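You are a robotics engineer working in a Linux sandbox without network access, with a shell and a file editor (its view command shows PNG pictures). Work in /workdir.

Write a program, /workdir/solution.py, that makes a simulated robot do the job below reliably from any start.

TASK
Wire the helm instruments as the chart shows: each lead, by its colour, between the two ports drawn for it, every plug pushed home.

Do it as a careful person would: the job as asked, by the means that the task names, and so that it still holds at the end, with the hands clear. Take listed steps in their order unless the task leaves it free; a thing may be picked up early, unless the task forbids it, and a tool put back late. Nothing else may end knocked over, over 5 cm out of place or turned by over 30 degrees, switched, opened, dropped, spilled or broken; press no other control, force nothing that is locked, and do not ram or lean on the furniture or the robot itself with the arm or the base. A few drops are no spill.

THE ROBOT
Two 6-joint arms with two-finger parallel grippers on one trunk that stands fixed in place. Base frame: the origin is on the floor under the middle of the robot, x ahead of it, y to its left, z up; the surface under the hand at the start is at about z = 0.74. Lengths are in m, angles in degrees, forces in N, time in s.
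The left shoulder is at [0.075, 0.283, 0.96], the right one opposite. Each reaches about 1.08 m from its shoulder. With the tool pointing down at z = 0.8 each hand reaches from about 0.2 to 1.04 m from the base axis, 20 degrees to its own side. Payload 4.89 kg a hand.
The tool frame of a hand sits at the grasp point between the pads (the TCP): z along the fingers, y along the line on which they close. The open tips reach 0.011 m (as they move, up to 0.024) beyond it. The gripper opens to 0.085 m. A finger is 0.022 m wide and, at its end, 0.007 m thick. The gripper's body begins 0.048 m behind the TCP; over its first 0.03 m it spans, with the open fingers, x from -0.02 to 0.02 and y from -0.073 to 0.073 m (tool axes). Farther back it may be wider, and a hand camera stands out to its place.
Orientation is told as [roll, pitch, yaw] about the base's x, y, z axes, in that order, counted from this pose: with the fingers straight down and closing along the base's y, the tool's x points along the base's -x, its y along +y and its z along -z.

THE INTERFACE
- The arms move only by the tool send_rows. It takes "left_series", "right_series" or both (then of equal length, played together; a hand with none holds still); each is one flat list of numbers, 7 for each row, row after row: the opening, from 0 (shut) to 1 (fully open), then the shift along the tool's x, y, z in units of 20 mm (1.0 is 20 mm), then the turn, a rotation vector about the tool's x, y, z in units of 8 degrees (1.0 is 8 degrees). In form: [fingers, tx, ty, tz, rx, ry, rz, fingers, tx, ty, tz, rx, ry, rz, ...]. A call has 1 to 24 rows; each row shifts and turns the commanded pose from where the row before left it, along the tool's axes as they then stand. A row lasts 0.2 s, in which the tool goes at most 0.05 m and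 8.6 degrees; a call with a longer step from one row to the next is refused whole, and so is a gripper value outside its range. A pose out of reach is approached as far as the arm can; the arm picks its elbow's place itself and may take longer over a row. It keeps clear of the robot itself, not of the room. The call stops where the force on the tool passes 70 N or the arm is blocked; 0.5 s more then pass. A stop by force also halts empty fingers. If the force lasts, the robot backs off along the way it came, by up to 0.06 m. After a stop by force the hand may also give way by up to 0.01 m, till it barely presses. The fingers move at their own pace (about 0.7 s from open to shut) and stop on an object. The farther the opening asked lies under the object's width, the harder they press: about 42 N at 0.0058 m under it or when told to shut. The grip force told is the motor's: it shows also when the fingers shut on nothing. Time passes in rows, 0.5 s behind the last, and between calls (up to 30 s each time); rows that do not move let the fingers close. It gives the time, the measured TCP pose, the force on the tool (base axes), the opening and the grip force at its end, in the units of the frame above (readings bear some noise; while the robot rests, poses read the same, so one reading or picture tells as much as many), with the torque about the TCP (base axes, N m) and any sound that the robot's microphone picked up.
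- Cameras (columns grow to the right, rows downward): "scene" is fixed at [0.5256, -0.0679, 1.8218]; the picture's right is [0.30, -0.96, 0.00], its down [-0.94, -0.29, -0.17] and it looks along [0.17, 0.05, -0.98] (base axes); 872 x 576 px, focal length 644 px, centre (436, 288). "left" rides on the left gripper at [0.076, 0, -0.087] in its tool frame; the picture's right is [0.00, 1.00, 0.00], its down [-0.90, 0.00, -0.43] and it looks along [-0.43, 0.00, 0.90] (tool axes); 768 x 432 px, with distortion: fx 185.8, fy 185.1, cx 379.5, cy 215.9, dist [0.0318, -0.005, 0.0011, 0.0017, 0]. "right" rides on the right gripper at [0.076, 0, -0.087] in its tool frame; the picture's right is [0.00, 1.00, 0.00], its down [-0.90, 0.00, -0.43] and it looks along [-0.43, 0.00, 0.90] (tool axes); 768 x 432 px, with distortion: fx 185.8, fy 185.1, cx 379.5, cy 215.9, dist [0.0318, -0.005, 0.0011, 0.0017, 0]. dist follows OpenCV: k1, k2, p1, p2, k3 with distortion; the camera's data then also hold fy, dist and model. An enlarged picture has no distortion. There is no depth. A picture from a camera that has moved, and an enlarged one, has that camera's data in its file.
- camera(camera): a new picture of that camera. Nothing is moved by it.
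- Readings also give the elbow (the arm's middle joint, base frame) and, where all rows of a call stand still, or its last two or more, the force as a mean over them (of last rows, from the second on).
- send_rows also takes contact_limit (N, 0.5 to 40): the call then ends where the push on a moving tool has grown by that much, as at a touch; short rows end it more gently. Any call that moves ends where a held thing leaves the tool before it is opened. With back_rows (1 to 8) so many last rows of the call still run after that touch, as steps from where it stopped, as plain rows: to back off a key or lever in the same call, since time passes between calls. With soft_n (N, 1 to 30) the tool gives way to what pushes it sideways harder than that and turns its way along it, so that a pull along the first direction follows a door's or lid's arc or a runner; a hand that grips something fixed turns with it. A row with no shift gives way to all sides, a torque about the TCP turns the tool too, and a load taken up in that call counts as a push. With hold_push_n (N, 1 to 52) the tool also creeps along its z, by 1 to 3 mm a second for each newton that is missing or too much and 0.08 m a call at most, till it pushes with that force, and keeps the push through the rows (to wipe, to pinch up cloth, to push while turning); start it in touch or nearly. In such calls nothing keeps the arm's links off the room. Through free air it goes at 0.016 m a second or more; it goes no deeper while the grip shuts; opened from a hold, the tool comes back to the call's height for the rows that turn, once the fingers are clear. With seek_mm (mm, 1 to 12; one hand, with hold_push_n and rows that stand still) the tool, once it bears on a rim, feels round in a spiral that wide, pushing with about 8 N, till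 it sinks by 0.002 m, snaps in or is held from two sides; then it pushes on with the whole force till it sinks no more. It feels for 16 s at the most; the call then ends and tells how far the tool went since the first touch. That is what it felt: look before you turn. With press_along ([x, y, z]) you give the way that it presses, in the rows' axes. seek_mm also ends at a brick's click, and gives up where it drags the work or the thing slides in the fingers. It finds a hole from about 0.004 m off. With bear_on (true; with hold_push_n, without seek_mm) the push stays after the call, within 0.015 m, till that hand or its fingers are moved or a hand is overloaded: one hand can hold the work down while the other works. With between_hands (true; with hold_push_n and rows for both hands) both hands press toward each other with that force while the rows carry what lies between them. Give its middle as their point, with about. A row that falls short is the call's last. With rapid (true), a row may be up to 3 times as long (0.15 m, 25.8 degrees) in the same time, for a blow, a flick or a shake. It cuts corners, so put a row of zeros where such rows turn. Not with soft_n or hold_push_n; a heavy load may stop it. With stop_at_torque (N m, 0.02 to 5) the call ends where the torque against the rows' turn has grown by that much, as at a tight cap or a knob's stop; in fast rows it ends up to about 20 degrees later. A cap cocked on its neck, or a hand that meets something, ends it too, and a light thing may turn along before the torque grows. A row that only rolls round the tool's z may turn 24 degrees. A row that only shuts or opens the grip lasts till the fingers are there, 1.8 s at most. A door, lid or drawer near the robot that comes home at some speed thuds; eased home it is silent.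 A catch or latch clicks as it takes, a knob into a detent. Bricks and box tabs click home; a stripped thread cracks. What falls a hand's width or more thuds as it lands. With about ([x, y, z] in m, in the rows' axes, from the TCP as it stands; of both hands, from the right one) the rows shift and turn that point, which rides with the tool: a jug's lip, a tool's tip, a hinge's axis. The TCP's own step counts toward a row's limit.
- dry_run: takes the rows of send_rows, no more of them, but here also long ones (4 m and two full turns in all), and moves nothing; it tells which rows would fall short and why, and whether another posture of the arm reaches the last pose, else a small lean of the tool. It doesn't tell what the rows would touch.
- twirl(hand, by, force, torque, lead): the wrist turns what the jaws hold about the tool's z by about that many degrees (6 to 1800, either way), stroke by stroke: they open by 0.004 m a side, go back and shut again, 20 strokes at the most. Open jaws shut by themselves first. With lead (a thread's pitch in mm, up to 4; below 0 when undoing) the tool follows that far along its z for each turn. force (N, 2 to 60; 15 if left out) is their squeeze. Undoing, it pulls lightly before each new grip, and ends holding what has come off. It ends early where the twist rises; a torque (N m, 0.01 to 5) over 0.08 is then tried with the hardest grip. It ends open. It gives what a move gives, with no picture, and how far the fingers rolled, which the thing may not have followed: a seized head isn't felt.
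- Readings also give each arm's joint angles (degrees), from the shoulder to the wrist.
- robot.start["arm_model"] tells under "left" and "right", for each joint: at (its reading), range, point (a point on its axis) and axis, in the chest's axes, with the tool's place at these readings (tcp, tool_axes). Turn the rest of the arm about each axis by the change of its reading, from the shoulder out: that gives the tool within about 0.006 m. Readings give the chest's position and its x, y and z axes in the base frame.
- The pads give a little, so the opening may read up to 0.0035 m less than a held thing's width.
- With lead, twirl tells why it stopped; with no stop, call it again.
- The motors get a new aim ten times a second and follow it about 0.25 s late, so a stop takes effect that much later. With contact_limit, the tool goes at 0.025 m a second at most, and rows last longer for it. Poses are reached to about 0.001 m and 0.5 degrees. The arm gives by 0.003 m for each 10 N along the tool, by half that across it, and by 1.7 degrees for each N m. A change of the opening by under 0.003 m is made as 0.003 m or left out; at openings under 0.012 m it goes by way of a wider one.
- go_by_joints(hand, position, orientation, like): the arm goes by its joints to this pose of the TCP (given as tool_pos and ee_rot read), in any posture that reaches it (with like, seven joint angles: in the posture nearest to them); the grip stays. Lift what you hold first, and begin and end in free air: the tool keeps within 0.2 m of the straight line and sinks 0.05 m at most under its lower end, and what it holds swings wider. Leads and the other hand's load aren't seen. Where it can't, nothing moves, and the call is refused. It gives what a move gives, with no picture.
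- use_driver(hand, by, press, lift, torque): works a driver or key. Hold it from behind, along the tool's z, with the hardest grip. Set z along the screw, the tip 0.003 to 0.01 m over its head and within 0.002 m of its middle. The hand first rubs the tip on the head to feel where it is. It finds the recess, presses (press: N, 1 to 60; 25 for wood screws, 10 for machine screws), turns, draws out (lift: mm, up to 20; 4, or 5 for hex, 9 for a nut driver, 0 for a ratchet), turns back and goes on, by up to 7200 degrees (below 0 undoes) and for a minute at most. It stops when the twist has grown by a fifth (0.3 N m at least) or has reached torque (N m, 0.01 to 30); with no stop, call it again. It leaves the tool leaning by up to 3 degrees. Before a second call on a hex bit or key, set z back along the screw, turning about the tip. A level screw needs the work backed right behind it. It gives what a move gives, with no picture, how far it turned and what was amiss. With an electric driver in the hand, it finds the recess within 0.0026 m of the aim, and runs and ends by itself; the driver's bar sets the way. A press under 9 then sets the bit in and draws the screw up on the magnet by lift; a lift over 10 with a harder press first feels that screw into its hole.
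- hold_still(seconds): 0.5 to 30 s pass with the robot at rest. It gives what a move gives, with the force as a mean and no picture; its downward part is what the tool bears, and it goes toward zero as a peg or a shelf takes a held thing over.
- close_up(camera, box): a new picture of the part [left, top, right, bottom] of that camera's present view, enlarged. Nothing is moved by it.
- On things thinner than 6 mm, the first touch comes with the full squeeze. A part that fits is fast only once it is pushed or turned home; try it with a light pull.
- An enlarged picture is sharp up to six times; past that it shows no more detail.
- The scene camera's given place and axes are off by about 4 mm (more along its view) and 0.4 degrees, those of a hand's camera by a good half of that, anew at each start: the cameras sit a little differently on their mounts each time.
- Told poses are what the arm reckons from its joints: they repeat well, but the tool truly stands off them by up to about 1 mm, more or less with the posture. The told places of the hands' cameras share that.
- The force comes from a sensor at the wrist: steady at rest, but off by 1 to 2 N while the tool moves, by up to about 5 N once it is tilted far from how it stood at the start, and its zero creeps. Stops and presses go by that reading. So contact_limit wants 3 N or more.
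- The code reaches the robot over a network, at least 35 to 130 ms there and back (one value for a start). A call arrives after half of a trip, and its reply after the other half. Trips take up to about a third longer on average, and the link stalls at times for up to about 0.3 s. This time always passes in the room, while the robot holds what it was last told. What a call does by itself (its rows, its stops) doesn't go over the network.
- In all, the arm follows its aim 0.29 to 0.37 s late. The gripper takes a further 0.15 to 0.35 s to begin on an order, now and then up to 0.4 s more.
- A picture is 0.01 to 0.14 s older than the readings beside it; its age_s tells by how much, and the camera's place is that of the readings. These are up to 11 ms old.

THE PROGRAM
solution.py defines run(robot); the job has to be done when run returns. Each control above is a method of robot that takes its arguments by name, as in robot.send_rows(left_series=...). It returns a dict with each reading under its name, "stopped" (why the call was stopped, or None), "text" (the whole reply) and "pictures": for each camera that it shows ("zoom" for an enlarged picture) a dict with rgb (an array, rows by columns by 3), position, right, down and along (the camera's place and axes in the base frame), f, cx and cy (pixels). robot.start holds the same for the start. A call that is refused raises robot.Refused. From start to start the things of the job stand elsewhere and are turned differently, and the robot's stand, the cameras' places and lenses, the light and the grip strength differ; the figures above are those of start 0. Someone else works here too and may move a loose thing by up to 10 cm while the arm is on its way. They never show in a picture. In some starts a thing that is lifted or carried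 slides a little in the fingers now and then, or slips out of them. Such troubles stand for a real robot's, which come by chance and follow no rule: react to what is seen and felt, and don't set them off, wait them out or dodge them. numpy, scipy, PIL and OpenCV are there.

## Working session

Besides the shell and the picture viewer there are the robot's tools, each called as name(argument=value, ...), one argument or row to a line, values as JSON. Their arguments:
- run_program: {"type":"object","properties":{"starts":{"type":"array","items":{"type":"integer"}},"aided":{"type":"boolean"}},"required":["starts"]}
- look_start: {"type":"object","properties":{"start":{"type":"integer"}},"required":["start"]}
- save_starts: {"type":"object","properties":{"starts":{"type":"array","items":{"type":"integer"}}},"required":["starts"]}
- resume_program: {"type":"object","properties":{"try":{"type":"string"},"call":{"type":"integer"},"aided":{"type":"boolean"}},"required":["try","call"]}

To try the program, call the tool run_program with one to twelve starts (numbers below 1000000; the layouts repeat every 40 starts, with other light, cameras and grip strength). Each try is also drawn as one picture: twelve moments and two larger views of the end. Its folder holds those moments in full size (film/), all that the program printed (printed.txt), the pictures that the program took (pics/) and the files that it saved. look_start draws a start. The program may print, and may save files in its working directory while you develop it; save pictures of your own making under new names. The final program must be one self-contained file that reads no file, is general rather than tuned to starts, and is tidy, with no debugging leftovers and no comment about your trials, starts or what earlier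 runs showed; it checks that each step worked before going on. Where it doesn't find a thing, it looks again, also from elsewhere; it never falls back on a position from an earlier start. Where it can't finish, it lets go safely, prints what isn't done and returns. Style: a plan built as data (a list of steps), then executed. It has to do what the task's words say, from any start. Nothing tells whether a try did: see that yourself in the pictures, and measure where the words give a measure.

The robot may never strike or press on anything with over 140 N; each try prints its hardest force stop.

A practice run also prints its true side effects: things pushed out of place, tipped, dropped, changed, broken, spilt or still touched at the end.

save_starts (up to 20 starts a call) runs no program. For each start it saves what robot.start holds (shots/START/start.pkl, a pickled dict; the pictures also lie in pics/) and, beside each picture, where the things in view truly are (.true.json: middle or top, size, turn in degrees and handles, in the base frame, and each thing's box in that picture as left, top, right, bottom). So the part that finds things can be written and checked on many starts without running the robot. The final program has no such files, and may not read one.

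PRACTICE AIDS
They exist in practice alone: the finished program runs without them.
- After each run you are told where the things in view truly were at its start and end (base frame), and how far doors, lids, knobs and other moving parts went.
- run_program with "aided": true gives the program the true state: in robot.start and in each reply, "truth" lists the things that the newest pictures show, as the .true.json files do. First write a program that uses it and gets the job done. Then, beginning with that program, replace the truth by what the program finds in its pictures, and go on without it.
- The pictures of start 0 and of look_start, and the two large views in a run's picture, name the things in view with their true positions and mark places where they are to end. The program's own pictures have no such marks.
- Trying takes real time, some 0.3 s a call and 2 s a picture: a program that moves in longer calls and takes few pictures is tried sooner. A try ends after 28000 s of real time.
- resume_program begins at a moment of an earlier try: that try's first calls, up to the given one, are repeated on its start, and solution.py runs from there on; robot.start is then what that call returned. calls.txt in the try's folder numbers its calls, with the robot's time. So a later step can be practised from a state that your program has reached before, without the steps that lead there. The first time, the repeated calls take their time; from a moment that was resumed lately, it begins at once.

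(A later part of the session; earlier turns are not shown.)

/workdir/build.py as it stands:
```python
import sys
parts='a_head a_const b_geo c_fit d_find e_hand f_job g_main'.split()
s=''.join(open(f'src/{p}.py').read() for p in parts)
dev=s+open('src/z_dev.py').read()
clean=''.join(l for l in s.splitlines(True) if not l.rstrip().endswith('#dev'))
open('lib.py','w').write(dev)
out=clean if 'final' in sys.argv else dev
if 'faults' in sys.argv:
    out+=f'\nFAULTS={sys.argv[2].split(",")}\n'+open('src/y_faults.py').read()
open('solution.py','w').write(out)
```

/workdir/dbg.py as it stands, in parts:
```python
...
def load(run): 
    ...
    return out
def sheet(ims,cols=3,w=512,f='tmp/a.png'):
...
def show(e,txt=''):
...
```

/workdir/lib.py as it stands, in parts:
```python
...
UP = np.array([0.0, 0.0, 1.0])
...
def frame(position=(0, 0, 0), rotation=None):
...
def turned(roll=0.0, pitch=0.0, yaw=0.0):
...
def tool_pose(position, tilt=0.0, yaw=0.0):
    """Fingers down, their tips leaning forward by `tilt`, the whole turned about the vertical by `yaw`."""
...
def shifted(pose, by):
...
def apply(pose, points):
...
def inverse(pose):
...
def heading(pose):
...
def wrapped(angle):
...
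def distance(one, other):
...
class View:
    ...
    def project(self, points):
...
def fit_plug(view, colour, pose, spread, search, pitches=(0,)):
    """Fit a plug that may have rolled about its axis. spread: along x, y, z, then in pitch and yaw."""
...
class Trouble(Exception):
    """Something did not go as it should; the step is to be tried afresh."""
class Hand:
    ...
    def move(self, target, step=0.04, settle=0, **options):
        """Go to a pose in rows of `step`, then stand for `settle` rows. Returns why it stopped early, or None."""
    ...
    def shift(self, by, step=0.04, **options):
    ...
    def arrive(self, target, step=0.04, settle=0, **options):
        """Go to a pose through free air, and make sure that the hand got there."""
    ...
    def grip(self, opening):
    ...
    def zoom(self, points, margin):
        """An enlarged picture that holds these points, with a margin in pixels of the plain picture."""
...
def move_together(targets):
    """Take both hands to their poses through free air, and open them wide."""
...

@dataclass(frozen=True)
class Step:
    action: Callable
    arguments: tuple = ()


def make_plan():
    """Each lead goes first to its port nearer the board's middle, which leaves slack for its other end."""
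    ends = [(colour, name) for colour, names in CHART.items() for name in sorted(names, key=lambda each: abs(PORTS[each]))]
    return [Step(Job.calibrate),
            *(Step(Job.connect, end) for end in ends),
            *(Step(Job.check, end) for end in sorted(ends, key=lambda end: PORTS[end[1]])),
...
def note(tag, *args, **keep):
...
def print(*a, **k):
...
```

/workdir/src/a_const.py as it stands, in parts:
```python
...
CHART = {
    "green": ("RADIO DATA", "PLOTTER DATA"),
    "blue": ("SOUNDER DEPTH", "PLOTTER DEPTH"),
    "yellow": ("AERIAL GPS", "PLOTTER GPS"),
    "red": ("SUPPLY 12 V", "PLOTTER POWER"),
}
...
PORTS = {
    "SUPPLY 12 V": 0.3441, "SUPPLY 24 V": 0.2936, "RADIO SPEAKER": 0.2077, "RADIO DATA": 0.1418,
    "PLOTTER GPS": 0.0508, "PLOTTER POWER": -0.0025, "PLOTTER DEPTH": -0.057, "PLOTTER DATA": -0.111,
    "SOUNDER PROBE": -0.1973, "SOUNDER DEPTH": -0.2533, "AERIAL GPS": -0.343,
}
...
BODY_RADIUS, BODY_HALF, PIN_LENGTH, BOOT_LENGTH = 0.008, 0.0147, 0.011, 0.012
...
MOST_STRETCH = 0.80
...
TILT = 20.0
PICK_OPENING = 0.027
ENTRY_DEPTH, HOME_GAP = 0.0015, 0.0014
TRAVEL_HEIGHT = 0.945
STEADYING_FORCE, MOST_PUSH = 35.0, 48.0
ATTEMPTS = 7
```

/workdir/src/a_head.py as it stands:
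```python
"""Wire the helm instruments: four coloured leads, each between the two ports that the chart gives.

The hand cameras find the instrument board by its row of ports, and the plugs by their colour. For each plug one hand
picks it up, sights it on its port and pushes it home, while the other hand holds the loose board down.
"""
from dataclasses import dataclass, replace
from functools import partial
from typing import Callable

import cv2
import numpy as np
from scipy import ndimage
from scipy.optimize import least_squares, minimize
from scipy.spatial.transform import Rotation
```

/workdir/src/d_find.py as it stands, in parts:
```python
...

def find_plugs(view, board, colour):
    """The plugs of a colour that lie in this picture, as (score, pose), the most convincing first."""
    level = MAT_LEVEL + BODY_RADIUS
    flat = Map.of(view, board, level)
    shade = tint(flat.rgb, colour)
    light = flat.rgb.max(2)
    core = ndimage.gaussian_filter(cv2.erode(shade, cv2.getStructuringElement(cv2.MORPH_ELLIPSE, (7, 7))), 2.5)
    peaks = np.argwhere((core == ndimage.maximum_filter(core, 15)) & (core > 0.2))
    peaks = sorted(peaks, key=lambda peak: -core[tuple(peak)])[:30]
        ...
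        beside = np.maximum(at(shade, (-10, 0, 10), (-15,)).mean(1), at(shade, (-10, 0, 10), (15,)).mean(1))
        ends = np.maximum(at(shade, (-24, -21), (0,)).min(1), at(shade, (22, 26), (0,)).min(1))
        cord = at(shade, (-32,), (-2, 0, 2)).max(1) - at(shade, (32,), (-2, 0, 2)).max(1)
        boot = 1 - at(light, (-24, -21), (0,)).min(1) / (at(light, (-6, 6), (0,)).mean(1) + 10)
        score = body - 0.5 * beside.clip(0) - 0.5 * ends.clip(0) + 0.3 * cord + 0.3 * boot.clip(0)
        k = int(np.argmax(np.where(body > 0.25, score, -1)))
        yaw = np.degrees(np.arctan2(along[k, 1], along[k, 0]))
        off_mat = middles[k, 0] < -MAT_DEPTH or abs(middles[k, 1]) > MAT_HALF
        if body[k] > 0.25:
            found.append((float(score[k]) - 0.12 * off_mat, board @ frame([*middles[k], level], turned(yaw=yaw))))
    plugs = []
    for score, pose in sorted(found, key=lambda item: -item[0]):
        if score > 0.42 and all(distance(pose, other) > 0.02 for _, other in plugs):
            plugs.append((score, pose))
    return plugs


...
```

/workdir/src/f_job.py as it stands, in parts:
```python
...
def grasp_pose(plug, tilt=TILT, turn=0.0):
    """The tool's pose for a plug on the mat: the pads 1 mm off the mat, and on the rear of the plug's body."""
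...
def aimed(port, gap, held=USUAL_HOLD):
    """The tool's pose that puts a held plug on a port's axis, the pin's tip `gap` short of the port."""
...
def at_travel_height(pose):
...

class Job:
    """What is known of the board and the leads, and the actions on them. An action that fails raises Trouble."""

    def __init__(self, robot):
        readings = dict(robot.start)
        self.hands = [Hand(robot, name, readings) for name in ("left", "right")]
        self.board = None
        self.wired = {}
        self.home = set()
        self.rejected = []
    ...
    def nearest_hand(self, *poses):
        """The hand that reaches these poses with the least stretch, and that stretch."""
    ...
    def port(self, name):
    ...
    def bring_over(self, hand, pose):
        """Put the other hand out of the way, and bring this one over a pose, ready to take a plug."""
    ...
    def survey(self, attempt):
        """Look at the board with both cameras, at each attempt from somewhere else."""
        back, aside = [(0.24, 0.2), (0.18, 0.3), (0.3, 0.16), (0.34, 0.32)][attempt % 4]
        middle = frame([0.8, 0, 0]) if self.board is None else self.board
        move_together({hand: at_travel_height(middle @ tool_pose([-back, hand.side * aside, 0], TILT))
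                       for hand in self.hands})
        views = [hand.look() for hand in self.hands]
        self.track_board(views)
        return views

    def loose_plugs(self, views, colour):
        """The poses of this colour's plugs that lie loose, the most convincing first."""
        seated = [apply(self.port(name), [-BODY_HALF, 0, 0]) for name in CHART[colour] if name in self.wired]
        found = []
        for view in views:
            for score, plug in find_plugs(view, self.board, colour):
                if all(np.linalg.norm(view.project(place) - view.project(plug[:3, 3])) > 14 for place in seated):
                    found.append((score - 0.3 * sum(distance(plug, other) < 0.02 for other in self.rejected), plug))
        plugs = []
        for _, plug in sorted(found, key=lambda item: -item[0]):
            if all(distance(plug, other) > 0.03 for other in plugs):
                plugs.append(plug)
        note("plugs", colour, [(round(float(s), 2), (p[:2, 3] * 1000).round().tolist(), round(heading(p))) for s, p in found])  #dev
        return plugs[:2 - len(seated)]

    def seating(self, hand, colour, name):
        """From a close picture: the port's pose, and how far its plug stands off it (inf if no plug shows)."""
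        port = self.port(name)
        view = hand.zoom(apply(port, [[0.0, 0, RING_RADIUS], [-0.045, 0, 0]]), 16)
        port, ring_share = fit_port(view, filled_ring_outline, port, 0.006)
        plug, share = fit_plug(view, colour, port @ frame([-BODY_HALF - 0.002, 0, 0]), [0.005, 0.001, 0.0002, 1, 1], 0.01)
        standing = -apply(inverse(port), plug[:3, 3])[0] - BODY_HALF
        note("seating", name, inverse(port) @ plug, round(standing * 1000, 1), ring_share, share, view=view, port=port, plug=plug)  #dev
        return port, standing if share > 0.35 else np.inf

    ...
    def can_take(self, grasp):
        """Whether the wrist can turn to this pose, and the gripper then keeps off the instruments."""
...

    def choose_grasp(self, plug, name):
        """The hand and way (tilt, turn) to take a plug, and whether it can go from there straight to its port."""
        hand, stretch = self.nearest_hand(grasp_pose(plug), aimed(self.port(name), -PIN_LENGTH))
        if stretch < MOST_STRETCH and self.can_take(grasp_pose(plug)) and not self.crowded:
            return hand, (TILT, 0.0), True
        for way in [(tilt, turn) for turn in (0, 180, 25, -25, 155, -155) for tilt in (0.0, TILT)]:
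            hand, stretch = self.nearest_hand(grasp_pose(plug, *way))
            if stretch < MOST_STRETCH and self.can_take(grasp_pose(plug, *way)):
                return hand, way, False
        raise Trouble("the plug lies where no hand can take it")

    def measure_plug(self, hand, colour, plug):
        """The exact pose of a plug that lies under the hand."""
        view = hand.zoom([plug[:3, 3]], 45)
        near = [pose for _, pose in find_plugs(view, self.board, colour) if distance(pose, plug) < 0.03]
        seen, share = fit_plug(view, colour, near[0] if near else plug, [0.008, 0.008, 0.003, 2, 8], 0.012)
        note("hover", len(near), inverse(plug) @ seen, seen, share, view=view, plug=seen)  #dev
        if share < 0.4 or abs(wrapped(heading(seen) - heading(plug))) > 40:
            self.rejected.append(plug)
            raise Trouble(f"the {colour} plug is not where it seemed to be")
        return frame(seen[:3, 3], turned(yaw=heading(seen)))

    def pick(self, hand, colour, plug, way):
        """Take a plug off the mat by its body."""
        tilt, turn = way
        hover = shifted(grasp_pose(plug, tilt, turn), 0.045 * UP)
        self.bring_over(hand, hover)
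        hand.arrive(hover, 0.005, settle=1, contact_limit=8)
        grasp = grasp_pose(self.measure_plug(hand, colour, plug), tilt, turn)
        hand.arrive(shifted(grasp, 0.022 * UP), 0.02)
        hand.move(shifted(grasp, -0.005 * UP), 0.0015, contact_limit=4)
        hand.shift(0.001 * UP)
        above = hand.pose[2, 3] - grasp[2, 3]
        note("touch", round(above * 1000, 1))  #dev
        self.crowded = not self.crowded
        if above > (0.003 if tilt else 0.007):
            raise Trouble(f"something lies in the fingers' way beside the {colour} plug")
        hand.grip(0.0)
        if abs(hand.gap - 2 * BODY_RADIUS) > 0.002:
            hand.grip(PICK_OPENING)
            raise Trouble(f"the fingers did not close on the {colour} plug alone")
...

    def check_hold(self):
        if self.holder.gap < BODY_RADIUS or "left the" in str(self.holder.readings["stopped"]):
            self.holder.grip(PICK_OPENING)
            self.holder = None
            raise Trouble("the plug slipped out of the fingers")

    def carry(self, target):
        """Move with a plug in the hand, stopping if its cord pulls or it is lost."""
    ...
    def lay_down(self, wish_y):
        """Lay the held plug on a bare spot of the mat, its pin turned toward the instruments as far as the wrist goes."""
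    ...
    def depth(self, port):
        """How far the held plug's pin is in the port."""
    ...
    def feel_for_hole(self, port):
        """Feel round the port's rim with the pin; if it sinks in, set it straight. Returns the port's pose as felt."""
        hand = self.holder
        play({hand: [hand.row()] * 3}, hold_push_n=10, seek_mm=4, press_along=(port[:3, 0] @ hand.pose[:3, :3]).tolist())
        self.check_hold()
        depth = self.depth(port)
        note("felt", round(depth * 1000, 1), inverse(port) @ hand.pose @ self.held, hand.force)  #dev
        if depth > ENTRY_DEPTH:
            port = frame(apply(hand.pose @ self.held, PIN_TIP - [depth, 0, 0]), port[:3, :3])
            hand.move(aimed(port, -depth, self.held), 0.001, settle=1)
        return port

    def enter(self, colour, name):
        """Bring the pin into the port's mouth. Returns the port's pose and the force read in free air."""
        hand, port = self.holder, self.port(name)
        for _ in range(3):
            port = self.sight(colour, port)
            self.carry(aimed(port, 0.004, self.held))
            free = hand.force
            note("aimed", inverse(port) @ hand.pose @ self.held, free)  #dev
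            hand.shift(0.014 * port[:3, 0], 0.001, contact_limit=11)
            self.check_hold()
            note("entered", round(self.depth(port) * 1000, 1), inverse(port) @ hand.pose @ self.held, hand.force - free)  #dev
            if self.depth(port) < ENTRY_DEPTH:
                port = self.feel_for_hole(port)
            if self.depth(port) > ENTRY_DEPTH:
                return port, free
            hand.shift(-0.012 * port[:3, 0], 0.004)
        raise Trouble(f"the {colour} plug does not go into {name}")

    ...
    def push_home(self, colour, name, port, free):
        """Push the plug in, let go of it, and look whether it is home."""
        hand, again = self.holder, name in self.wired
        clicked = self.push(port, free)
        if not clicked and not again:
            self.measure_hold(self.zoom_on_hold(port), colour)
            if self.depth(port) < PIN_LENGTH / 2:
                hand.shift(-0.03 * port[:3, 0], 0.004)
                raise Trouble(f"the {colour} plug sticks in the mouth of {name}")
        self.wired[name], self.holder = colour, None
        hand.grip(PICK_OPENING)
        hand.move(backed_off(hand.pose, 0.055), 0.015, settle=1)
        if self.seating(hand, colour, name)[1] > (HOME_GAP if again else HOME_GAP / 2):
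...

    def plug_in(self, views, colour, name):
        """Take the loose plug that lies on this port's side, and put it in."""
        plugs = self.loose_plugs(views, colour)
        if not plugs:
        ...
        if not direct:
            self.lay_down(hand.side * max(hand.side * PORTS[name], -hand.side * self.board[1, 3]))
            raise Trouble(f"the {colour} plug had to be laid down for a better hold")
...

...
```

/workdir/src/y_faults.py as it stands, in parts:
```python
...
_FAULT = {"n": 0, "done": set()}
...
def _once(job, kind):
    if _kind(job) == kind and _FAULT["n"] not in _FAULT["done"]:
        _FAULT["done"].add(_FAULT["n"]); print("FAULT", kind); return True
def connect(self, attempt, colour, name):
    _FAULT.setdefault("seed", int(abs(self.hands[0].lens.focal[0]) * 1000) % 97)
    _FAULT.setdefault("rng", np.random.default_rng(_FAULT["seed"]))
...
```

```bash
cd /workdir && python3 - <<'E'
def sub(f,a,b):
    s=open(f).read(); assert s.count(a)==1,(f,a,s.count(a)); open(f,'w').write(s.replace(a,b))
J='src/f_job.py'
sub('src/a_const.py','ENTRY_DEPTH, HOME_GAP = 0.0015, 0.0014','ENTRY_DEPTH, HOME_GAP = 0.0045, 0.0014')
sub('src/a_const.py','''ATTEMPTS = 7
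''','''ATTEMPTS = 8
# Where the hands look from, in the board's frame: both hands' x, the left hand's y, the right hand's y.
LOOKOUTS = [(-0.24, 0.2, -0.2), (-0.18, 0.32, -0.04), (-0.18, 0.04, -0.32), (-0.32, 0.3, -0.3)]
''')
sub(J,'hold_push_n=10, seek_mm=4','hold_push_n=12, seek_mm=4')
sub(J,'''            if self.depth(port) < PIN_LENGTH / 2:''','''            if self.depth(port) < ENTRY_DEPTH:''')
sub(J,'''        back, aside = [(0.24, 0.2), (0.18, 0.3), (0.3, 0.16), (0.34, 0.32)][attempt % 4]
        middle = frame([0.8, 0, 0]) if self.board is None else self.board
        move_together({hand: at_travel_height(middle @ tool_pose([-back, hand.side * aside, 0], TILT))
                       for hand in self.hands})
''','''        x, *ys = LOOKOUTS[attempt % len(LOOKOUTS)]
        middle = frame([0.8, 0, 0]) if self.board is None else self.board
        move_together({hand: at_travel_height(middle @ tool_pose([x, y, 0], TILT)) for hand, y in zip(self.hands, ys)})
''')
a=open(J).read(); i=a.index('    def loose_plugs'); j=a.index('    def seating')
a=a[:i]+'''    def choose_plug(self, views, colour, name):
        """The pose of the plug to put into a port: of its lead's loose plugs, the one on that port's side."""
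        seated = [apply(self.port(each), [-BODY_HALF, 0, 0]) for each in CHART[colour] if each in self.wired]
        found = [(score - 0.3 * sum(distance(plug, bad) < 0.02 for bad in self.rejected), plug)
                 for view in views for score, plug in find_plugs(view, self.board, colour)
                 if all(np.linalg.norm(view.project(place) - view.project(plug[:3, 3])) > 14 for place in seated)
                 and self.choose_grasp(plug, name)]
        note("plugs", colour, [(round(float(s), 2), (p[:2, 3] * 1000).round().tolist(), round(heading(p))) for s, p in found])  #dev
        if not found:
            raise Trouble(f"no loose {colour} plug is to be seen where a hand can take it")
        (_, best), *others = distinct(found, 0.03)
        plugs = [best] + [plug for score, plug in others[:1] if score > 0.55 and not seated]
        side = np.sign(2 * PORTS[name] - sum(PORTS[each] for each in CHART[colour]))
        return max(plugs, key=lambda plug: side * (inverse(self.board) @ plug)[1, 3])

'''+a[j:]
i=a.index('    def choose_grasp'); j=a.index('    def check_hold')
a=a[:i]+'''    def choose_grasp(self, plug, name):
        """A grasp for a plug, if there is one; by choice the one with which it can go straight to its port."""
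        hand, stretch = self.nearest_hand(grasp_pose(plug), aimed(self.port(name), -PIN_LENGTH))
        if stretch < MOST_STRETCH and self.can_take(grasp_pose(plug)) and not self.crowded:
            return Grasp(hand, TILT, 0.0, direct=True)
        for turn, tilt in product((0, 180, 25, -25, 155, -155), (0.0, TILT)):
            hand, stretch = self.nearest_hand(grasp_pose(plug, tilt, turn))
            if stretch < MOST_STRETCH and self.can_take(grasp_pose(plug, tilt, turn)):
                return Grasp(hand, tilt, turn, direct=False)
        return None

    def measure_plug(self, hand, colour, plug):
        """The exact place and heading of a plug that lies under the hand, flat or with its rear on a cord."""
        view = hand.zoom([plug[:3, 3]], 45)
        near = [pose for _, pose in find_plugs(view, self.board, colour) if distance(pose, plug) < 0.06]
        spread = [0.008, 0.008, 0.003, 2, 8]
        seen, share = fit_plug(view, colour, near[0] if near else plug, spread, 0.012, pitches=(0, 10, 20))
        note("hover", len(near), inverse(plug) @ seen, seen, share, view=view, plug=seen)  #dev
        if share < 0.4:
            self.rejected.append(plug)
            raise Trouble(f"the {colour} plug is not where it seemed to be")
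        return frame(seen[:3, 3], turned(yaw=heading(seen)))

    def approach(self, colour, name, plug):
        """Hover over a plug and measure it, anew if it lies otherwise than it seemed. Returns its pose and grasp."""
        for _ in range(3):
            grasp = self.choose_grasp(plug, name)
            if not grasp:
                break
            hand, hover = grasp.hand, shifted(grasp_pose(plug, grasp.tilt, grasp.turn), 0.045 * UP)
            self.bring_over(hand, hover)
            hand.arrive(hover, 0.005, settle=1, contact_limit=8)
            seemed, plug = plug, self.measure_plug(hand, colour, plug)
            if (distance(plug, seemed) < 0.025 and abs(wrapped(heading(plug) - heading(seemed))) < 30
                    and self.can_take(grasp_pose(plug, grasp.tilt, grasp.turn))):
                return plug, grasp
            hand.arrive(at_travel_height(hand.pose))
        self.rejected.append(plug)
        raise Trouble(f"no way was found to take the {colour} plug")

    def pick(self, colour, plug, grasp):
        """Take a plug off the mat by its body. If the fingers find no room, the next try is made upright."""
        hand, target = grasp.hand, grasp_pose(plug, grasp.tilt, grasp.turn)
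        hand.arrive(shifted(target, 0.022 * UP), 0.02)
        hand.move(shifted(target, -0.005 * UP), 0.0015, contact_limit=4)
        hand.shift(0.001 * UP)
        above = hand.pose[2, 3] - target[2, 3]
        note("touch", round(above * 1000, 1))  #dev
        self.crowded = not self.crowded
        if above > (0.003 if grasp.tilt else 0.007):
            raise Trouble(f"something lies in the fingers' way beside the {colour} plug")
        hand.grip(0.0)
        if abs(hand.gap - 2 * BODY_RADIUS) > 0.002:
            hand.grip(PICK_OPENING)
            raise Trouble(f"the fingers did not close on the {colour} plug alone")
        self.holder, self.crowded = hand, False
        rise = above * UP * (abs(above) > 0.003)
        self.held = inverse(shifted(grasp_pose(frame(), grasp.tilt, 180.0 * (abs(grasp.turn) > 90)), rise))
        self.carry(shifted(hand.pose, 0.075 * UP))

'''+a[j:]
i=a.index('        plugs = self.loose_plugs(views, colour)'); j=a.index('            self.lay_down(hand.side *')
a=a[:i]+'''        plug, grasp = self.approach(colour, name, self.choose_plug(views, colour, name))
        hand = grasp.hand
        self.pick(colour, plug, grasp)
        if not grasp.direct:
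'''+a[j:]
a=a.replace('''        """Take the loose plug that lies on this port's side, and put it in."""''','''        """Take a loose plug and put it into its port, or lay it down where it can be taken better."""''')
a=a.replace('''class Job:
''','''@dataclass(frozen=True)
class Grasp:
    """How to take a plug, and whether it can go to its port in this hold."""
    hand: Hand
    tilt: float
    turn: float
    direct: bool


class Job:
''')
open(J,'w').write(a)
sub('src/a_head.py','from functools import partial\n','from functools import partial\nfrom itertools import product\n')
D='src/d_find.py'
sub(D,'''        if body[k] > 0.25:
''','''        if body[k] > 0.25 and middles[k, 0] < -0.022:
''')
sub(D,'''    plugs = []
    for score, pose in sorted(found, key=lambda item: -item[0]):
        if score > 0.42 and all(distance(pose, other) > 0.02 for _, other in plugs):
            plugs.append((score, pose))
    return plugs
''','''    return [(score, pose) for score, pose in distinct(found, 0.02) if score > 0.38]
''')
sub(D,'''def find_plugs(view''','''def distinct(found, apart):
    """Finds, as (score, pose), from the best down and without those that lie near a better one."""
    kept = []
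    for score, pose in sorted(found, key=lambda item: -item[0]):
        if all(distance(pose, other) > apart for _, other in kept):
            kept.append((score, pose))
    return kept


def find_plugs(view''')
# faults: vary the seed with the start
F='src/y_faults.py'
sub(F,'int(abs(self.hands[0].lens.focal[0]) * 1000) % 97','int(self.hands[0].lens.rgb.sum()) % 9973')
sub(F,'''def choose_grasp(self, plug, name):
    if _once(self, "crowded"): self.crowded = True
''','''def choose_grasp(self, plug, name):
    if _once(self, "crowded"): self.crowded = True
''')
E
python3 build.py; cat > tmp/v.py <<'E'
import sys; sys.path.insert(0,'.')
from dbg import *
import glob
from multiprocessing import Pool
def f(d):
    out=[]; L=load(d[5:]); board=None
    for i,e in enumerate(L):
        if e['tag']=='board': board=e['args'][0]
        v=e.get('view'); col=e['colour']
        if e['tag']=='hover':
            prior=e['plug']@inverse(e['args'][1])
            near=[p for _,p in find_plugs(v,board,col) if distance(p,prior)<0.06]
            plug,sh=fit_plug(v,col,near[0] if near else prior,[0.008,0.008,0.003,2,8],0.012,(0,10,20))
            out.append((d[5:],e['name'],i,len(near),round(e['args'][3],2),round(sh,2),(plug[:3,3]-e['plug'][:3,3])*1000,round(-np.degrees(np.arcsin(plug[2,0])),1),round(plug[2,3]*1000,1)))
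    return out
with Pool(4) as p: R=sum(p.map(f,glob.glob('runs/011*')),[])
for r in R:
    if r[5]<0.88 or abs(r[7])>3 or np.abs(r[6]).max()>1: sys.stdout.write(' '.join(map(str,r))+'\n')
sys.stdout.write(str(len(R)))
E
time python3 tmp/v.py
```

```text
011_start7 PLOTTER GPS 133 1 0.71 0.89 [ 0.2231 -0.9661 -1.6741] 20.5 763.5
011_start7 AERIAL GPS 161 2 0.24 0.28 [ 36.0466 -44.2709  -4.4138] 10.8 763.6
011_start7 AERIAL GPS 174 2 0.23 0.28 [  5.6649 -53.5955  -4.5714] -0.2 763.2
011_start7 PLOTTER POWER 183 1 0.94 0.95 [-0.6507 -0.5004  0.7763] 5.6 761.4
011_start7 AERIAL GPS 238 1 0.43 0.9 [0.1447 1.867  3.6743] 26.3 767.5
011_start7 AERIAL GPS 243 1 0.93 0.97 [-0.7013  0.1325  0.6496] 13.7 764.2
011_start5 RADIO DATA 36 1 0.95 0.95 [-0.5681 -0.0805  0.4947] 7.0 762.3
011_start5 PLOTTER POWER 150 1 0.93 0.96 [-0.551  -0.8683  0.9552] 10.0 763.3
011_start2 PLOTTER POWER 146 1 0.56 0.96 [1.0408 0.3947 2.1317] 15.7 763.1
011_start2 PLOTTER POWER 155 1 0.91 0.91 [0. 0. 0.] -8.2 763.8
011_start24 PLOTTER GPS 107 1 0.95 0.95 [0. 0. 0.] 4.0 761.3
011_start24 PLOTTER POWER 151 1 0.56 0.97 [ 0.5601 -1.6217  3.9391] 17.3 763.2
011_start24 PLOTTER POWER 160 1 0.97 0.97 [0. 0. 0.] -5.1 760.8
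62
real	0m59.736s
user	1m43.128s
sys	0m4.980s
```

```bash
cd /workdir && cat >> src/y_faults.py <<'E'
_plug = Job.choose_plug
def choose_plug(self, views, colour, name):
    plug = _plug(self, views, colour, name)
    a, r = _FAULT["rng"].uniform(0, 6.28), _FAULT["rng"].uniform(0.03, 0.1); d = np.array([r * np.cos(a), r * np.sin(a), 0])
    if _once(self, "board"):
        print(d.round(3)); self.board = shifted(self.board, d); return shifted(plug, d)
    if _once(self, "plug"):
        print(d.round(3)); return shifted(plug, d)
    return plug
Job.choose_plug = choose_plug
E
sed -i '/print("connect", colour, name, attempt)/d' src/y_faults.py; sed -i 's/print("FAULT", kind)/print("FAULT", kind, list(PORTS)[_FAULT["n"]])/' src/y_faults.py
python3 build.py faults "drop,miss,board,late drop,drop,plug,late drop"; python3 -c "import solution"
```

```text
(no output)
```

run_program(
  starts=[17,21,29,35,37,9],
)

```text
start 17: the program ran to its end; ended at 1057 s after 484 calls; force stops 0; side effects: none; picture: runs/012_start17/film.png
truly, at the start (base frame, m): red instrument lead middle [0.575, -0.074, 0.755]; red instrument plug middle [0.571, 0.21, 0.76], turned 2.0 degrees; red instrument plug middle [0.579, -0.359, 0.76], turned 2.0 degrees; yellow instrument lead middle [0.618, 0.016, 0.755]; yellow instrument plug middle [0.614, 0.301, 0.76], turned 2.0 degrees; yellow instrument plug middle [0.623, -0.268, 0.76], turned 2.0 degrees; blue instrument lead middle [0.664, -0.054, 0.755]; blue instrument plug middle [0.66, 0.231, 0.76], turned 2.0 degrees; blue instrument plug middle [0.669, -0.338, 0.76], turned 2.0 degrees; green instrument lead middle [0.708, 0.037, 0.755]; green instrument plug middle [0.704, 0.322, 0.76], turned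 2.0 degrees; green instrument plug middle [0.713, -0.247, 0.76], turned 2.0 degrees; helm instrument board middle [0.714, -0.013, 0.803], turned -89.0 degrees
truly, at the end (base frame, m): red instrument lead middle [0.669, 0.139, 0.771]; red instrument plug middle [0.781, 0.333, 0.798], turned -93.0 degrees; red instrument plug middle [0.786, -0.015, 0.797], turned -90.0 degrees; yellow instrument lead middle [0.684, -0.145, 0.769]; yellow instrument plug middle [0.785, 0.039, 0.797], turned -87.0 degrees; yellow instrument plug middle [0.79, -0.354, 0.797], turned -91.0 degrees; blue instrument lead middle [0.692, -0.103, 0.77]; blue instrument plug middle [0.786, -0.069, 0.797], turned -101.0 degrees; blue instrument plug middle [0.789, -0.265, 0.797], turned 104.0 degrees; green instrument lead middle [0.668, -0.042, 0.771]; green instrument plug middle [0.784, 0.13, 0.797], turned -84.0 degrees; green instrument plug middle [0.787, -0.123, 0.797], turned -93.0 degrees
truly, parts that move: watermaker seacock turns from 0 (shut) to 90 (open) degrees: -0 at the start, -0 to -0 on the way, -0 at the end
FAULT late drop PLOTTER DATA
Trouble: the plug slipped out of the fingers.
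FAULT board RADIO DATA
[-0.06   0.072  0.   ]
Trouble: the green plug is not where it seemed to be.
FAULT plug PLOTTER DEPTH
[0.022 0.075 0.   ]
Trouble: the blue plug is not where it seemed to be.
FAULT miss SOUNDER DEPTH
[ 0.     -0.0022 -0.0017]
FAULT late drop PLOTTER GPS
Trouble: the plug slipped out of the fingers.
FAULT board AERIAL GPS
[-0.035 -0.034  0.   ]
Trouble: the board has been moved.
FAULT drop PLOTTER POWER
Trouble: the plug slipped out of the fingers.
FAULT late drop SUPPLY 12 V
Trouble: the plug slipped out of the fingers.
All leads are wired.

start 21: the program ran to its end; ended at 1030 s after 478 calls; force stops 0; side effects: none; picture: runs/012_start21/film.png
truly, at the start (base frame, m): red instrument lead middle [0.663, -0.13, 0.755]; red instrument plug middle [0.662, 0.155, 0.76], turned 1.0 degrees; red instrument plug middle [0.663, -0.414, 0.76], turned 1.0 degrees; yellow instrument lead middle [0.707, -0.04, 0.755]; yellow instrument plug middle [0.707, 0.245, 0.76], turned 1.0 degrees; yellow instrument plug middle [0.708, -0.324, 0.76], turned 1.0 degrees; blue instrument lead middle [0.752, -0.11, 0.755]; blue instrument plug middle [0.752, 0.175, 0.76], turned 1.0 degrees; blue instrument plug middle [0.753, -0.394, 0.76], turned 1.0 degrees; green instrument lead middle [0.797, -0.02, 0.755]; green instrument plug middle [0.797, 0.265, 0.76], turned 1.0 degrees; green instrument plug middle [0.798, -0.304, 0.76], turned 1.0 degrees
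truly, at the end (base frame, m): red instrument lead middle [0.763, 0.078, 0.771]; red instrument plug middle [0.874, 0.275, 0.797], turned -94.0 degrees; red instrument plug middle [0.874, -0.073, 0.797], turned 121.0 degrees; yellow instrument lead middle [0.771, -0.2, 0.77]; yellow instrument plug middle [0.874, -0.019, 0.797], turned -85.0 degrees; yellow instrument plug middle [0.874, -0.412, 0.797], turned -93.0 degrees; blue instrument lead middle [0.782, -0.156, 0.771]; blue instrument plug middle [0.874, -0.127, 0.797], turned -117.0 degrees; blue instrument plug middle [0.874, -0.323, 0.797], turned 101.0 degrees; green instrument lead middle [0.754, -0.093, 0.771]; green instrument plug middle [0.874, 0.071, 0.797], turned -82.0 degrees; green instrument plug middle [0.874, -0.181, 0.797], turned -93.0 degrees
truly, parts that move: watermaker seacock turns from 0 (shut) to 90 (open) degrees: -0 at the start, -0 to -0 on the way, -0 at the end
FAULT late drop PLOTTER DATA
Trouble: the plug slipped out of the fingers.
FAULT late drop RADIO DATA
Trouble: the plug slipped out of the fingers.
FAULT board PLOTTER DEPTH
[0.072 0.054 0.   ]
Trouble: the blue plug is not where it seemed to be.
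FAULT plug SOUNDER DEPTH
[ 0.011 -0.036  0.   ]
FAULT drop PLOTTER GPS
Trouble: the plug slipped out of the fingers.
FAULT late drop AERIAL GPS
Trouble: the plug slipped out of the fingers.
FAULT miss PLOTTER POWER
[ 0.     -0.0007 -0.0027]
FAULT late drop SUPPLY 12 V
Trouble: the plug slipped out of the fingers.
All leads are wired.

start 29: the program ran to its end; ended at 997 s after 434 calls; force stops 0; side effects: none; picture: runs/012_start29/film.png
truly, at the start (base frame, m): red instrument lead middle [0.62, -0.164, 0.755]; red instrument plug middle [0.615, 0.121, 0.76], turned 2.0 degrees; red instrument plug middle [0.624, -0.448, 0.76], turned 2.0 degrees; yellow instrument lead middle [0.663, -0.073, 0.755]; yellow instrument plug middle [0.659, 0.211, 0.76], turned 2.0 degrees; yellow instrument plug middle [0.668, -0.357, 0.76], turned 2.0 degrees; blue instrument lead middle [0.709, -0.143, 0.755]; blue instrument plug middle [0.705, 0.142, 0.76], turned 2.0 degrees; blue instrument plug middle [0.714, -0.427, 0.76], turned 2.0 degrees; green instrument lead middle [0.753, -0.052, 0.755]; green instrument plug middle [0.749, 0.233, 0.76], turned 2.0 degrees; green instrument plug middle [0.758, -0.336, 0.76], turned 2.0 degrees; helm instrument board middle [0.759, -0.102, 0.803], turned -89.0 degrees
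truly, at the end (base frame, m): red instrument lead middle [0.719, 0.049, 0.772]; red instrument plug middle [0.83, 0.243, 0.798], turned -103.0 degrees; red instrument plug middle [0.838, -0.105, 0.797], turned -90.0 degrees; yellow instrument lead middle [0.74, -0.235, 0.77]; yellow instrument plug middle [0.837, -0.052, 0.797], turned -85.0 degrees; yellow instrument plug middle [0.846, -0.444, 0.797], turned -94.0 degrees; blue instrument lead middle [0.747, -0.191, 0.771]; blue instrument plug middle [0.84, -0.159, 0.797], turned -103.0 degrees; blue instrument plug middle [0.844, -0.355, 0.797], turned 96.0 degrees; green instrument lead middle [0.719, -0.128, 0.77]; green instrument plug middle [0.835, 0.039, 0.796], turned -58.0 degrees; green instrument plug middle [0.841, -0.214, 0.797], turned 104.0 degrees
truly, parts that move: watermaker seacock turns from 0 (shut) to 90 (open) degrees: -0 at the start, -0 to -0 on the way, -0 at the end
FAULT board PLOTTER DATA
[0.056 0.038 0.   ]
Trouble: the right hand did not get where it was sent (None).
FAULT plug RADIO DATA
[ 0.048 -0.067  0.   ]
Trouble: no way was found to take the green plug.
FAULT miss PLOTTER DEPTH
[ 0.     -0.0002  0.0028]
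FAULT drop SOUNDER DEPTH
Trouble: the plug slipped out of the fingers.
FAULT late drop PLOTTER GPS
Trouble: the plug slipped out of the fingers.
FAULT plug AERIAL GPS
[ 0.091 -0.016  0.   ]
Trouble: the yellow plug is not where it seemed to be.
FAULT drop PLOTTER POWER
Trouble: the plug slipped out of the fingers.
FAULT board SUPPLY 12 V
[-0.074  0.041  0.   ]
Trouble: the red plug is not where it seemed to be.
All leads are wired.

start 35: the program ran to its end; ended at 1564 s after 777 calls; force stops 0; side effects: none; picture: runs/012_start35/film.png
truly, at the start (base frame, m): red instrument lead middle [0.63, -0.16, 0.755]; red instrument plug middle [0.629, 0.124, 0.76], turned 1.0 degrees; red instrument plug middle [0.63, -0.445, 0.76], turned 1.0 degrees; yellow instrument lead middle [0.674, -0.07, 0.755]; yellow instrument plug middle [0.674, 0.214, 0.76], turned 1.0 degrees; yellow instrument plug middle [0.675, -0.355, 0.76], turned 1.0 degrees; blue instrument lead middle [0.719, -0.14, 0.755]; blue instrument plug middle [0.719, 0.144, 0.76], turned 1.0 degrees; blue instrument plug middle [0.72, -0.425, 0.76], turned 1.0 degrees; green instrument lead middle [0.765, -0.05, 0.755]; green instrument plug middle [0.765, 0.234, 0.76], turned 2.0 degrees; green instrument plug middle [0.765, -0.335, 0.76], turned 1.0 degrees
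truly, at the end (base frame, m): red instrument lead middle [0.737, 0.061, 0.766]; red instrument plug middle [0.848, 0.245, 0.797], turned -81.0 degrees; red instrument plug middle [0.836, -0.093, 0.765], turned 59.0 degrees; yellow instrument lead middle [0.761, -0.234, 0.777]; yellow instrument plug middle [0.85, -0.049, 0.796], turned -84.0 degrees; yellow instrument plug middle [0.852, -0.442, 0.796], turned -96.0 degrees; blue instrument lead middle [0.767, -0.187, 0.77]; blue instrument plug middle [0.851, -0.156, 0.797], turned 81.0 degrees; blue instrument plug middle [0.852, -0.352, 0.797], turned 94.0 degrees; green instrument lead middle [0.793, -0.075, 0.787]; green instrument plug middle [0.849, 0.042, 0.797], turned -58.0 degrees; green instrument plug middle [0.851, -0.211, 0.797], turned 90.0 degrees
truly, parts that move: watermaker seacock turns from 0 (shut) to 90 (open) degrees: -0 at the start, -0 to -0 on the way, -0 at the end
FAULT board PLOTTER DATA
[ 0.005 -0.063  0.   ]
Trouble: the green plug is not where it seemed to be.
FAULT plug RADIO DATA
[ 0.047 -0.039  0.   ]
Trouble: no way was found to take the green plug.
FAULT miss PLOTTER DEPTH
[ 0.      0.0001 -0.0028]
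FAULT drop SOUNDER DEPTH
Trouble: the plug slipped out of the fingers.
FAULT late drop PLOTTER GPS
Trouble: the plug slipped out of the fingers.
FAULT plug AERIAL GPS
[ 0.027 -0.034  0.   ]
FAULT drop PLOTTER POWER
Trouble: the plug slipped out of the fingers.
Trouble: the red plug is not home in PLOTTER POWER.
Trouble: the red plug is not home in PLOTTER POWER.
Trouble: the red plug is not home in PLOTTER POWER.
Trouble: the red plug is not home in PLOTTER POWER.
Trouble: the red plug is not home in PLOTTER POWER.
Trouble: the red plug is not home in PLOTTER POWER.
Trouble: the red plug is not home in PLOTTER POWER.
FAULT board SUPPLY 12 V
[0.032 0.023 0.   ]
Trouble: the board has been moved.
Trouble: the red plug has come out of PLOTTER POWER.
Trouble: no loose red plug is to be seen where a hand can take it.
Trouble: the plug slipped out of the fingers.
Trouble: the red plug is not where it seemed to be.
Trouble: no loose red plug is to be seen where a hand can take it.
Trouble: no loose red plug is to be seen where a hand can take it.
Trouble: no loose red plug is to be seen where a hand can take it.
Trouble: no way was found to take the red plug.
Not done: red in PLOTTER POWER

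start 37: the program ran to its end; ended at 997 s after 472 calls; force stops 0; side effects: none; picture: runs/012_start37/film.png
truly, at the start (base frame, m): red instrument lead middle [0.618, 0.044, 0.755]; red instrument plug middle [0.621, 0.328, 0.76], turned 0.0 degrees; red instrument plug middle [0.615, -0.241, 0.76], turned 0.0 degrees; yellow instrument lead middle [0.664, 0.134, 0.755]; yellow instrument plug middle [0.667, 0.418, 0.76], turned 0.0 degrees; yellow instrument plug middle [0.662, -0.151, 0.76], turned 0.0 degrees; blue instrument lead middle [0.708, 0.062, 0.755]; blue instrument plug middle [0.712, 0.347, 0.76], turned 0.0 degrees; blue instrument plug middle [0.706, -0.222, 0.76], turned 0.0 degrees; green instrument lead middle [0.754, 0.152, 0.755]; green instrument plug middle [0.758, 0.437, 0.76], turned 1.0 degrees; green instrument plug middle [0.752, -0.132, 0.76], turned 0.0 degrees
truly, at the end (base frame, m): red instrument lead middle [0.723, 0.252, 0.771]; red instrument plug middle [0.835, 0.447, 0.797], turned -91.0 degrees; red instrument plug middle [0.834, 0.099, 0.797], turned -89.0 degrees; yellow instrument lead middle [0.732, -0.029, 0.77]; yellow instrument plug middle [0.835, 0.152, 0.797], turned -87.0 degrees; yellow instrument plug middle [0.834, -0.24, 0.797], turned -93.0 degrees; blue instrument lead middle [0.742, 0.017, 0.771]; blue instrument plug middle [0.834, 0.045, 0.797], turned -96.0 degrees; blue instrument plug middle [0.834, -0.151, 0.797], turned 100.0 degrees; green instrument lead middle [0.714, 0.077, 0.771]; green instrument plug middle [0.835, 0.243, 0.797], turned -85.0 degrees; green instrument plug middle [0.834, -0.01, 0.797], turned -94.0 degrees
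truly, parts that move: watermaker seacock turns from 0 (shut) to 90 (open) degrees: -0 at the start, -0 to -0 on the way, -0 at the end
FAULT late drop PLOTTER DATA
Trouble: the plug slipped out of the fingers.
FAULT board RADIO DATA
[0.035 0.036 0.   ]
Trouble: the green plug is not where it seemed to be.
FAULT plug PLOTTER DEPTH
[ 0.035 -0.091  0.   ]
Trouble: the blue plug is not where it seemed to be.
FAULT miss SOUNDER DEPTH
[ 0.     -0.0028  0.0002]
FAULT late drop PLOTTER GPS
Trouble: the plug slipped out of the fingers.
FAULT board AERIAL GPS
[-0.055  0.063  0.   ]
Trouble: the yellow plug is not where it seemed to be.
FAULT drop PLOTTER POWER
Trouble: the plug slipped out of the fingers.
FAULT late drop SUPPLY 12 V
Trouble: the plug slipped out of the fingers.
All leads are wired.

start 9: the program ran to its end; ended at 1136 s after 544 calls; force stops 0; side effects: none; picture: runs/012_start9/film.png
truly, at the start (base frame, m): red instrument lead middle [0.518, -0.11, 0.755]; red instrument plug middle [0.514, 0.174, 0.76], turned 2.0 degrees; red instrument plug middle [0.521, -0.395, 0.76], turned 2.0 degrees; yellow instrument lead middle [0.561, -0.02, 0.755]; yellow instrument plug middle [0.559, 0.265, 0.76], turned 2.0 degrees; yellow instrument plug middle [0.565, -0.304, 0.76], turned 2.0 degrees; blue instrument lead middle [0.607, -0.09, 0.755]; blue instrument plug middle [0.604, 0.195, 0.76], turned 2.0 degrees; blue instrument plug middle [0.611, -0.374, 0.76], turned 2.0 degrees; green instrument lead middle [0.651, 0.001, 0.755]; green instrument plug middle [0.649, 0.286, 0.76], turned 2.0 degrees; green instrument plug middle [0.655, -0.283, 0.76], turned 2.0 degrees
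truly, at the end (base frame, m): red instrument lead middle [0.622, 0.096, 0.772]; red instrument plug middle [0.728, 0.296, 0.797], turned -99.0 degrees; red instrument plug middle [0.736, -0.052, 0.797], turned -68.0 degrees; yellow instrument lead middle [0.632, -0.191, 0.775]; yellow instrument plug middle [0.735, 0.002, 0.797], turned 85.0 degrees; yellow instrument plug middle [0.744, -0.391, 0.797], turned -92.0 degrees; blue instrument lead middle [0.641, -0.139, 0.774]; blue instrument plug middle [0.737, -0.106, 0.797], turned 91.0 degrees; blue instrument plug middle [0.742, -0.301, 0.797], turned 93.0 degrees; green instrument lead middle [0.614, -0.071, 0.769]; green instrument plug middle [0.733, 0.093, 0.797], turned -82.0 degrees; green instrument plug middle [0.739, -0.16, 0.797], turned -92.0 degrees
truly, parts that move: watermaker seacock turns from 0 (shut) to 90 (open) degrees: -0 at the start, -0 to -0 on the way, -0 at the end
FAULT late drop PLOTTER DATA
Trouble: the plug slipped out of the fingers.
FAULT late drop RADIO DATA
Trouble: the plug slipped out of the fingers.
FAULT board PLOTTER DEPTH
[ 0.026 -0.02   0.   ]
Trouble: the board has been moved.
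Trouble: the blue plug is not home in PLOTTER DEPTH.
FAULT plug SOUNDER DEPTH
[0.047 0.07  0.   ]
Trouble: the blue plug is not where it seemed to be.
FAULT drop PLOTTER GPS
Trouble: the plug slipped out of the fingers.
FAULT late drop AERIAL GPS
Trouble: the plug slipped out of the fingers.
FAULT miss PLOTTER POWER
[ 0.     -0.0022  0.0017]
FAULT late drop SUPPLY 12 V
Trouble: the plug slipped out of the fingers.
All leads are wired.
```

```bash
cd /workdir; awk '/STEP connect red PLOTTER POWER 1/,/STEP connect red PLOTTER POWER 3/' runs/012_start35/trace.txt | grep -v "^    t.*n[0-9]*  \[.*g0\.0[28]" | sed "s/\['head pan[^]]*\]'\]//" | grep -v "^    t.* n[23]  " | cut -c1-175 | head -75; cat > tmp/v.py <<'E'
import sys; sys.path.insert(0,'.')
from dbg import *
L=load('012_start35')
es=[e for e in L if e['name']=='PLOTTER POWER' and e['tag'] in('hover','hold','seating')]
ims=[show(e) for e in es[1:7]]
sheet(ims,2,768)
E
python3 tmp/v.py
```

```text
STEP connect red PLOTTER POWER 1
board [855.9, -103.2, 797.6, 0.0, 0.0, -0.1] [0.926, 0.924, 0.933, 0.619, 0.675, 0.937, 0.507, 0.628, 0.954, 0.545, 0.129]
plugs red [(0.95, [630.0, 117.0], 84), (0.99, [633.0, 120.0], 84), (0.81, [721.0, -362.0], -18)]
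    t704.9 r n25 {'contact_limit': 8} [0.7122, -0.3588, 0.824] [-0.1, -20.1, -18.2] F[0.2, -0.2, 0.0] g0.0276 0.1  
    t705.8 r n25 {'contact_limit': 8} [0.7121, -0.3588, 0.824] [-0.1, -20.1, -18.2] F[0.2, -0.2, 0.3] g0.0276 0.0  
hover 1 [-1.8, 1.3, -0.3, -0.0, 1.0, 4.2] [719.3, -360.2, 760.3, 0.1, 1.0, -13.9] 0.944
    t712.9 r n18 {'contact_limit': 4} [0.7103, -0.3577, 0.778] [-0.1, -19.9, -13.8] F[0.4, -0.3, 0.9] g0.0276 0.0 stopped in row 18 (right hand): the force on the tool changed
touch -0.4
    t715.3 r n1  [0.7101, -0.3576, 0.7789] [-0.1, -19.9, -13.8] F[-0.1, -0.1, 0.4] g0.016 39.8  
    t719.2 r n16 {'contact_limit': 12} [0.7096, -0.3579, 0.8536] [-0.1, -19.9, -13.8] F[0.4, -0.5, -0.7] g0.016 39.7  
    t724.8 r n53 {'contact_limit': 12} [0.7287, -0.2417, 0.8558] [0.1, -19.9, -7.7] F[0.3, -1.0, 0.1] g0.016 39.7  
    t730.3 r n53 {'contact_limit': 12} [0.747, -0.1258, 0.8569] [-0.1, -20.0, -1.2] F[0.1, -2.9, 0.3] g0.016 39.1  
    t732.0 r n53 {'contact_limit': 12} [0.7499, -0.1063, 0.8574] [0.4, -20.0, -0.2] F[0.0, -2.4, 0.4] g0.016 40.1  
    t734.9 l n11  [0.696, 0.154, 0.9444] [0.0, 0.1, -0.2] F[-0.6, 0.7, -0.8] g0.0 29.4  
board [855.7, -100.7, 795.8, 0.0, 0.0, -0.4] [0.939, 0.94, 0.93, 0.637, 0.675, 0.883, 0.471, 0.0, 0.817, 0.0, 0.394]
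steady [-159.0, 257.0, 78.8, 0.0, -180.0, -0.0] 0.598
    t742.0 l n17 {'contact_limit': 8} [0.6989, 0.1574, 0.79] [0.2, -0.3, -0.2] F[-0.5, 0.3, -0.1] g0.0 29.1  
    t744.5 l n13 {'contact_limit': 4} [0.6987, 0.1574, 0.7755] [0.2, -0.3, -0.2] F[-0.6, 0.6, 1.2] g0.0 29.6 stopped in row 10 (left hand): the force on the tool changed by as
    t746.4 l n6 {'hold_push_n': 35.0, 'bear_on': True} [0.6987, 0.1574, 0.7754] [0.2, -0.1, -0.2] F[-10.4, 3.9, 35.3] g0.0 29.8  
    t749.7 r n13 {'contact_limit': 12} [0.7859, -0.1032, 0.8148] [0.5, -20.1, -0.2] F[0.0, -1.7, 0.7] g0.016 39.6  
sight [-0.2, -1.3, 1.9, -0.0, 0.0, -0.0] 0.584
hold [0.0, 0.1, 0.1, -0.5, 0.4, 0.0] 0.652
    t754.8 r n7 {'contact_limit': 12} [0.8168, -0.1039, 0.8158] [0.2, -20.4, -0.5] F[-0.9, -2.0, 0.7] g0.016 39.5  
aimed [-28.6, 0.4, -0.8, -0.3, 0.0, -0.1] [-0.9, -2.0, 0.7]
    t758.1 r n14 {'contact_limit': 11} [0.8244, -0.104, 0.8158] [0.0, -19.9, -0.5] F[-1.0, -2.2, 0.9] g0.016 39.3 stopped in row 14 (right hand): the force on the tool changed
entered 4.5 [-21.2, 0.3, -0.8, -0.5, 0.5, -0.1] [-0.1, -0.2, 0.2]
push 4.5 [-4.0, -0.4, -0.9] False
push 4.7 [-12.3, -0.6, 2.4] False
push 5.0 [-17.2, -0.6, 2.9] False
push 6.9 [-15.1, -2.3, 0.9] False
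push 8.0 [-18.9, -2.7, -0.4] False
push 8.8 [-21.1, -2.1, -0.4] False
push 9.5 [-24.3, -3.6, -0.9] False
push 10.3 [-26.1, -2.1, -1.0] False
push 11.6 [-31.1, -3.3, 0.6] False
push 12.3 [-33.8, -3.3, 1.4] False
push 13.7 [-35.1, -2.8, 2.0] False
push 14.4 [-38.0, -3.0, 2.9] False
push 15.1 [-42.1, -3.2, 1.1] False
push 15.5 [-46.0, -5.1, 2.0] False
push 21.1 [-36.4, -1.4, 1.0] False
hold [-8.3, -0.0, -1.7, 0.0, -11.4, -0.5] 0.68
seating PLOTTER POWER [-22.7, -0.9, -0.4, 0.0, -0.3, 1.4] 8.0 0.856 0.552
PRINT Trouble: the red plug is not home in PLOTTER POWER.
    t788.3 l n5  [0.6987, 0.1577, 0.9268] [0.2, -0.1, -0.4] F[-1.7, 0.9, -0.8] g0.0 29.4  
STEP connect red PLOTTER POWER 2
board [862.1, -100.2, 796.6, 0.0, 0.0, 1.0] [0.91, 0.923, 0.964, 0.567, 0.646, 0.671, 0.519, 0.635, 0.623, 0.493, 0.667]
    t804.3 l n11  [0.6974, 0.1538, 0.9458] [-0.1, -0.2, 1.0] F[-1.7, 1.7, 0.1] g0.0 32.5  
board [862.3, -101.0, 797.6, 0.0, 0.0, 0.3] [0.875, 0.802, 0.937, 0.66, 0.634, 0.561, 0.422, 0.643, 0.949, 0.543, 0.0]
steady [-159.0, 257.0, 78.8, 0.0, 180.0, 0.0] 0.602
    t811.7 l n18 {'contact_limit': 8} [0.702, 0.1557, 0.7921] [-0.1, 0.0, 0.4] F[-0.5, 1.1, -0.3] g0.0 32.2  
    t814.5 l n13 {'contact_limit': 4} [0.7022, 0.1558, 0.7753] [-0.1, 0.0, 0.4] F[-1.2, 1.2, 0.5] g0.0 32.5 stopped in row 11 (left hand): the force on the tool changed by as 
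    t816.4 l n6 {'hold_push_n': 35.0, 'bear_on': True} [0.7022, 0.1557, 0.7753] [0.0, 0.0, 0.4] F[-11.1, 4.2, 34.8] g0.0 30.2  
    t821.5 r n17 {'contact_limit': 8} [0.8191, -0.1033, 0.8668] [0.1, -20.1, 0.6] F[0.3, -0.8, 1.1] g0.0268 0.1  
seating PLOTTER POWER [-24.8, -0.6, -0.1, 0.0, -1.8, 1.2] 10.1 0.749 0.735
    t826.3 r n17 {'contact_limit': 6} [0.8261, -0.1032, 0.8165] [-0.2, -19.7, 0.7] F[0.5, -0.3, 0.9] g0.0268 0.4  
    t828.0 r n1  [0.826, -0.1039, 0.817] [-0.2, -19.7, 0.7] F[0.3, 0.5, 0.5] g0.0156 39.9  
push 0.1 [-5.6, -0.7, 0.4] False
push 0.3 [-12.0, -1.8, 0.8] False
push 0.9 [-15.2, -2.0, 1.3] False
push 1.4 [-19.6, -2.1, 1.0] False
push 1.7 [-24.2, -2.0, 1.6] False
push 2.0 [-28.4, -1.5, 2.4] False
push 4.9 [-27.0, -2.8, 2.7] False
push 6.6 [-27.2, -1.6, 4.3] False
push 9.0 [-29.5, -1.7, 4.7] False
push 15.5 [-6.0, -0.4, 8.7] False
push 18.6 [-15.3, -1.2, 16.4] False
push 18.7 [-20.9, -3.7, 16.9] False
push 18.7 [-25.7, -3.8, 17.3] False
push 18.7 [-33.3, -5.5, 18.5] False
push 18.7 [-37.7, -5.5, 19.1] False
push 18.8 [-45.0, -7.3, 20.4] False
push 18.9 [-49.5, -7.3, 20.7] False
seating PLOTTER POWER [-24.4, -0.1, -0.0, -0.0, -0.3, -1.1] 9.7 0.986 0.745
```

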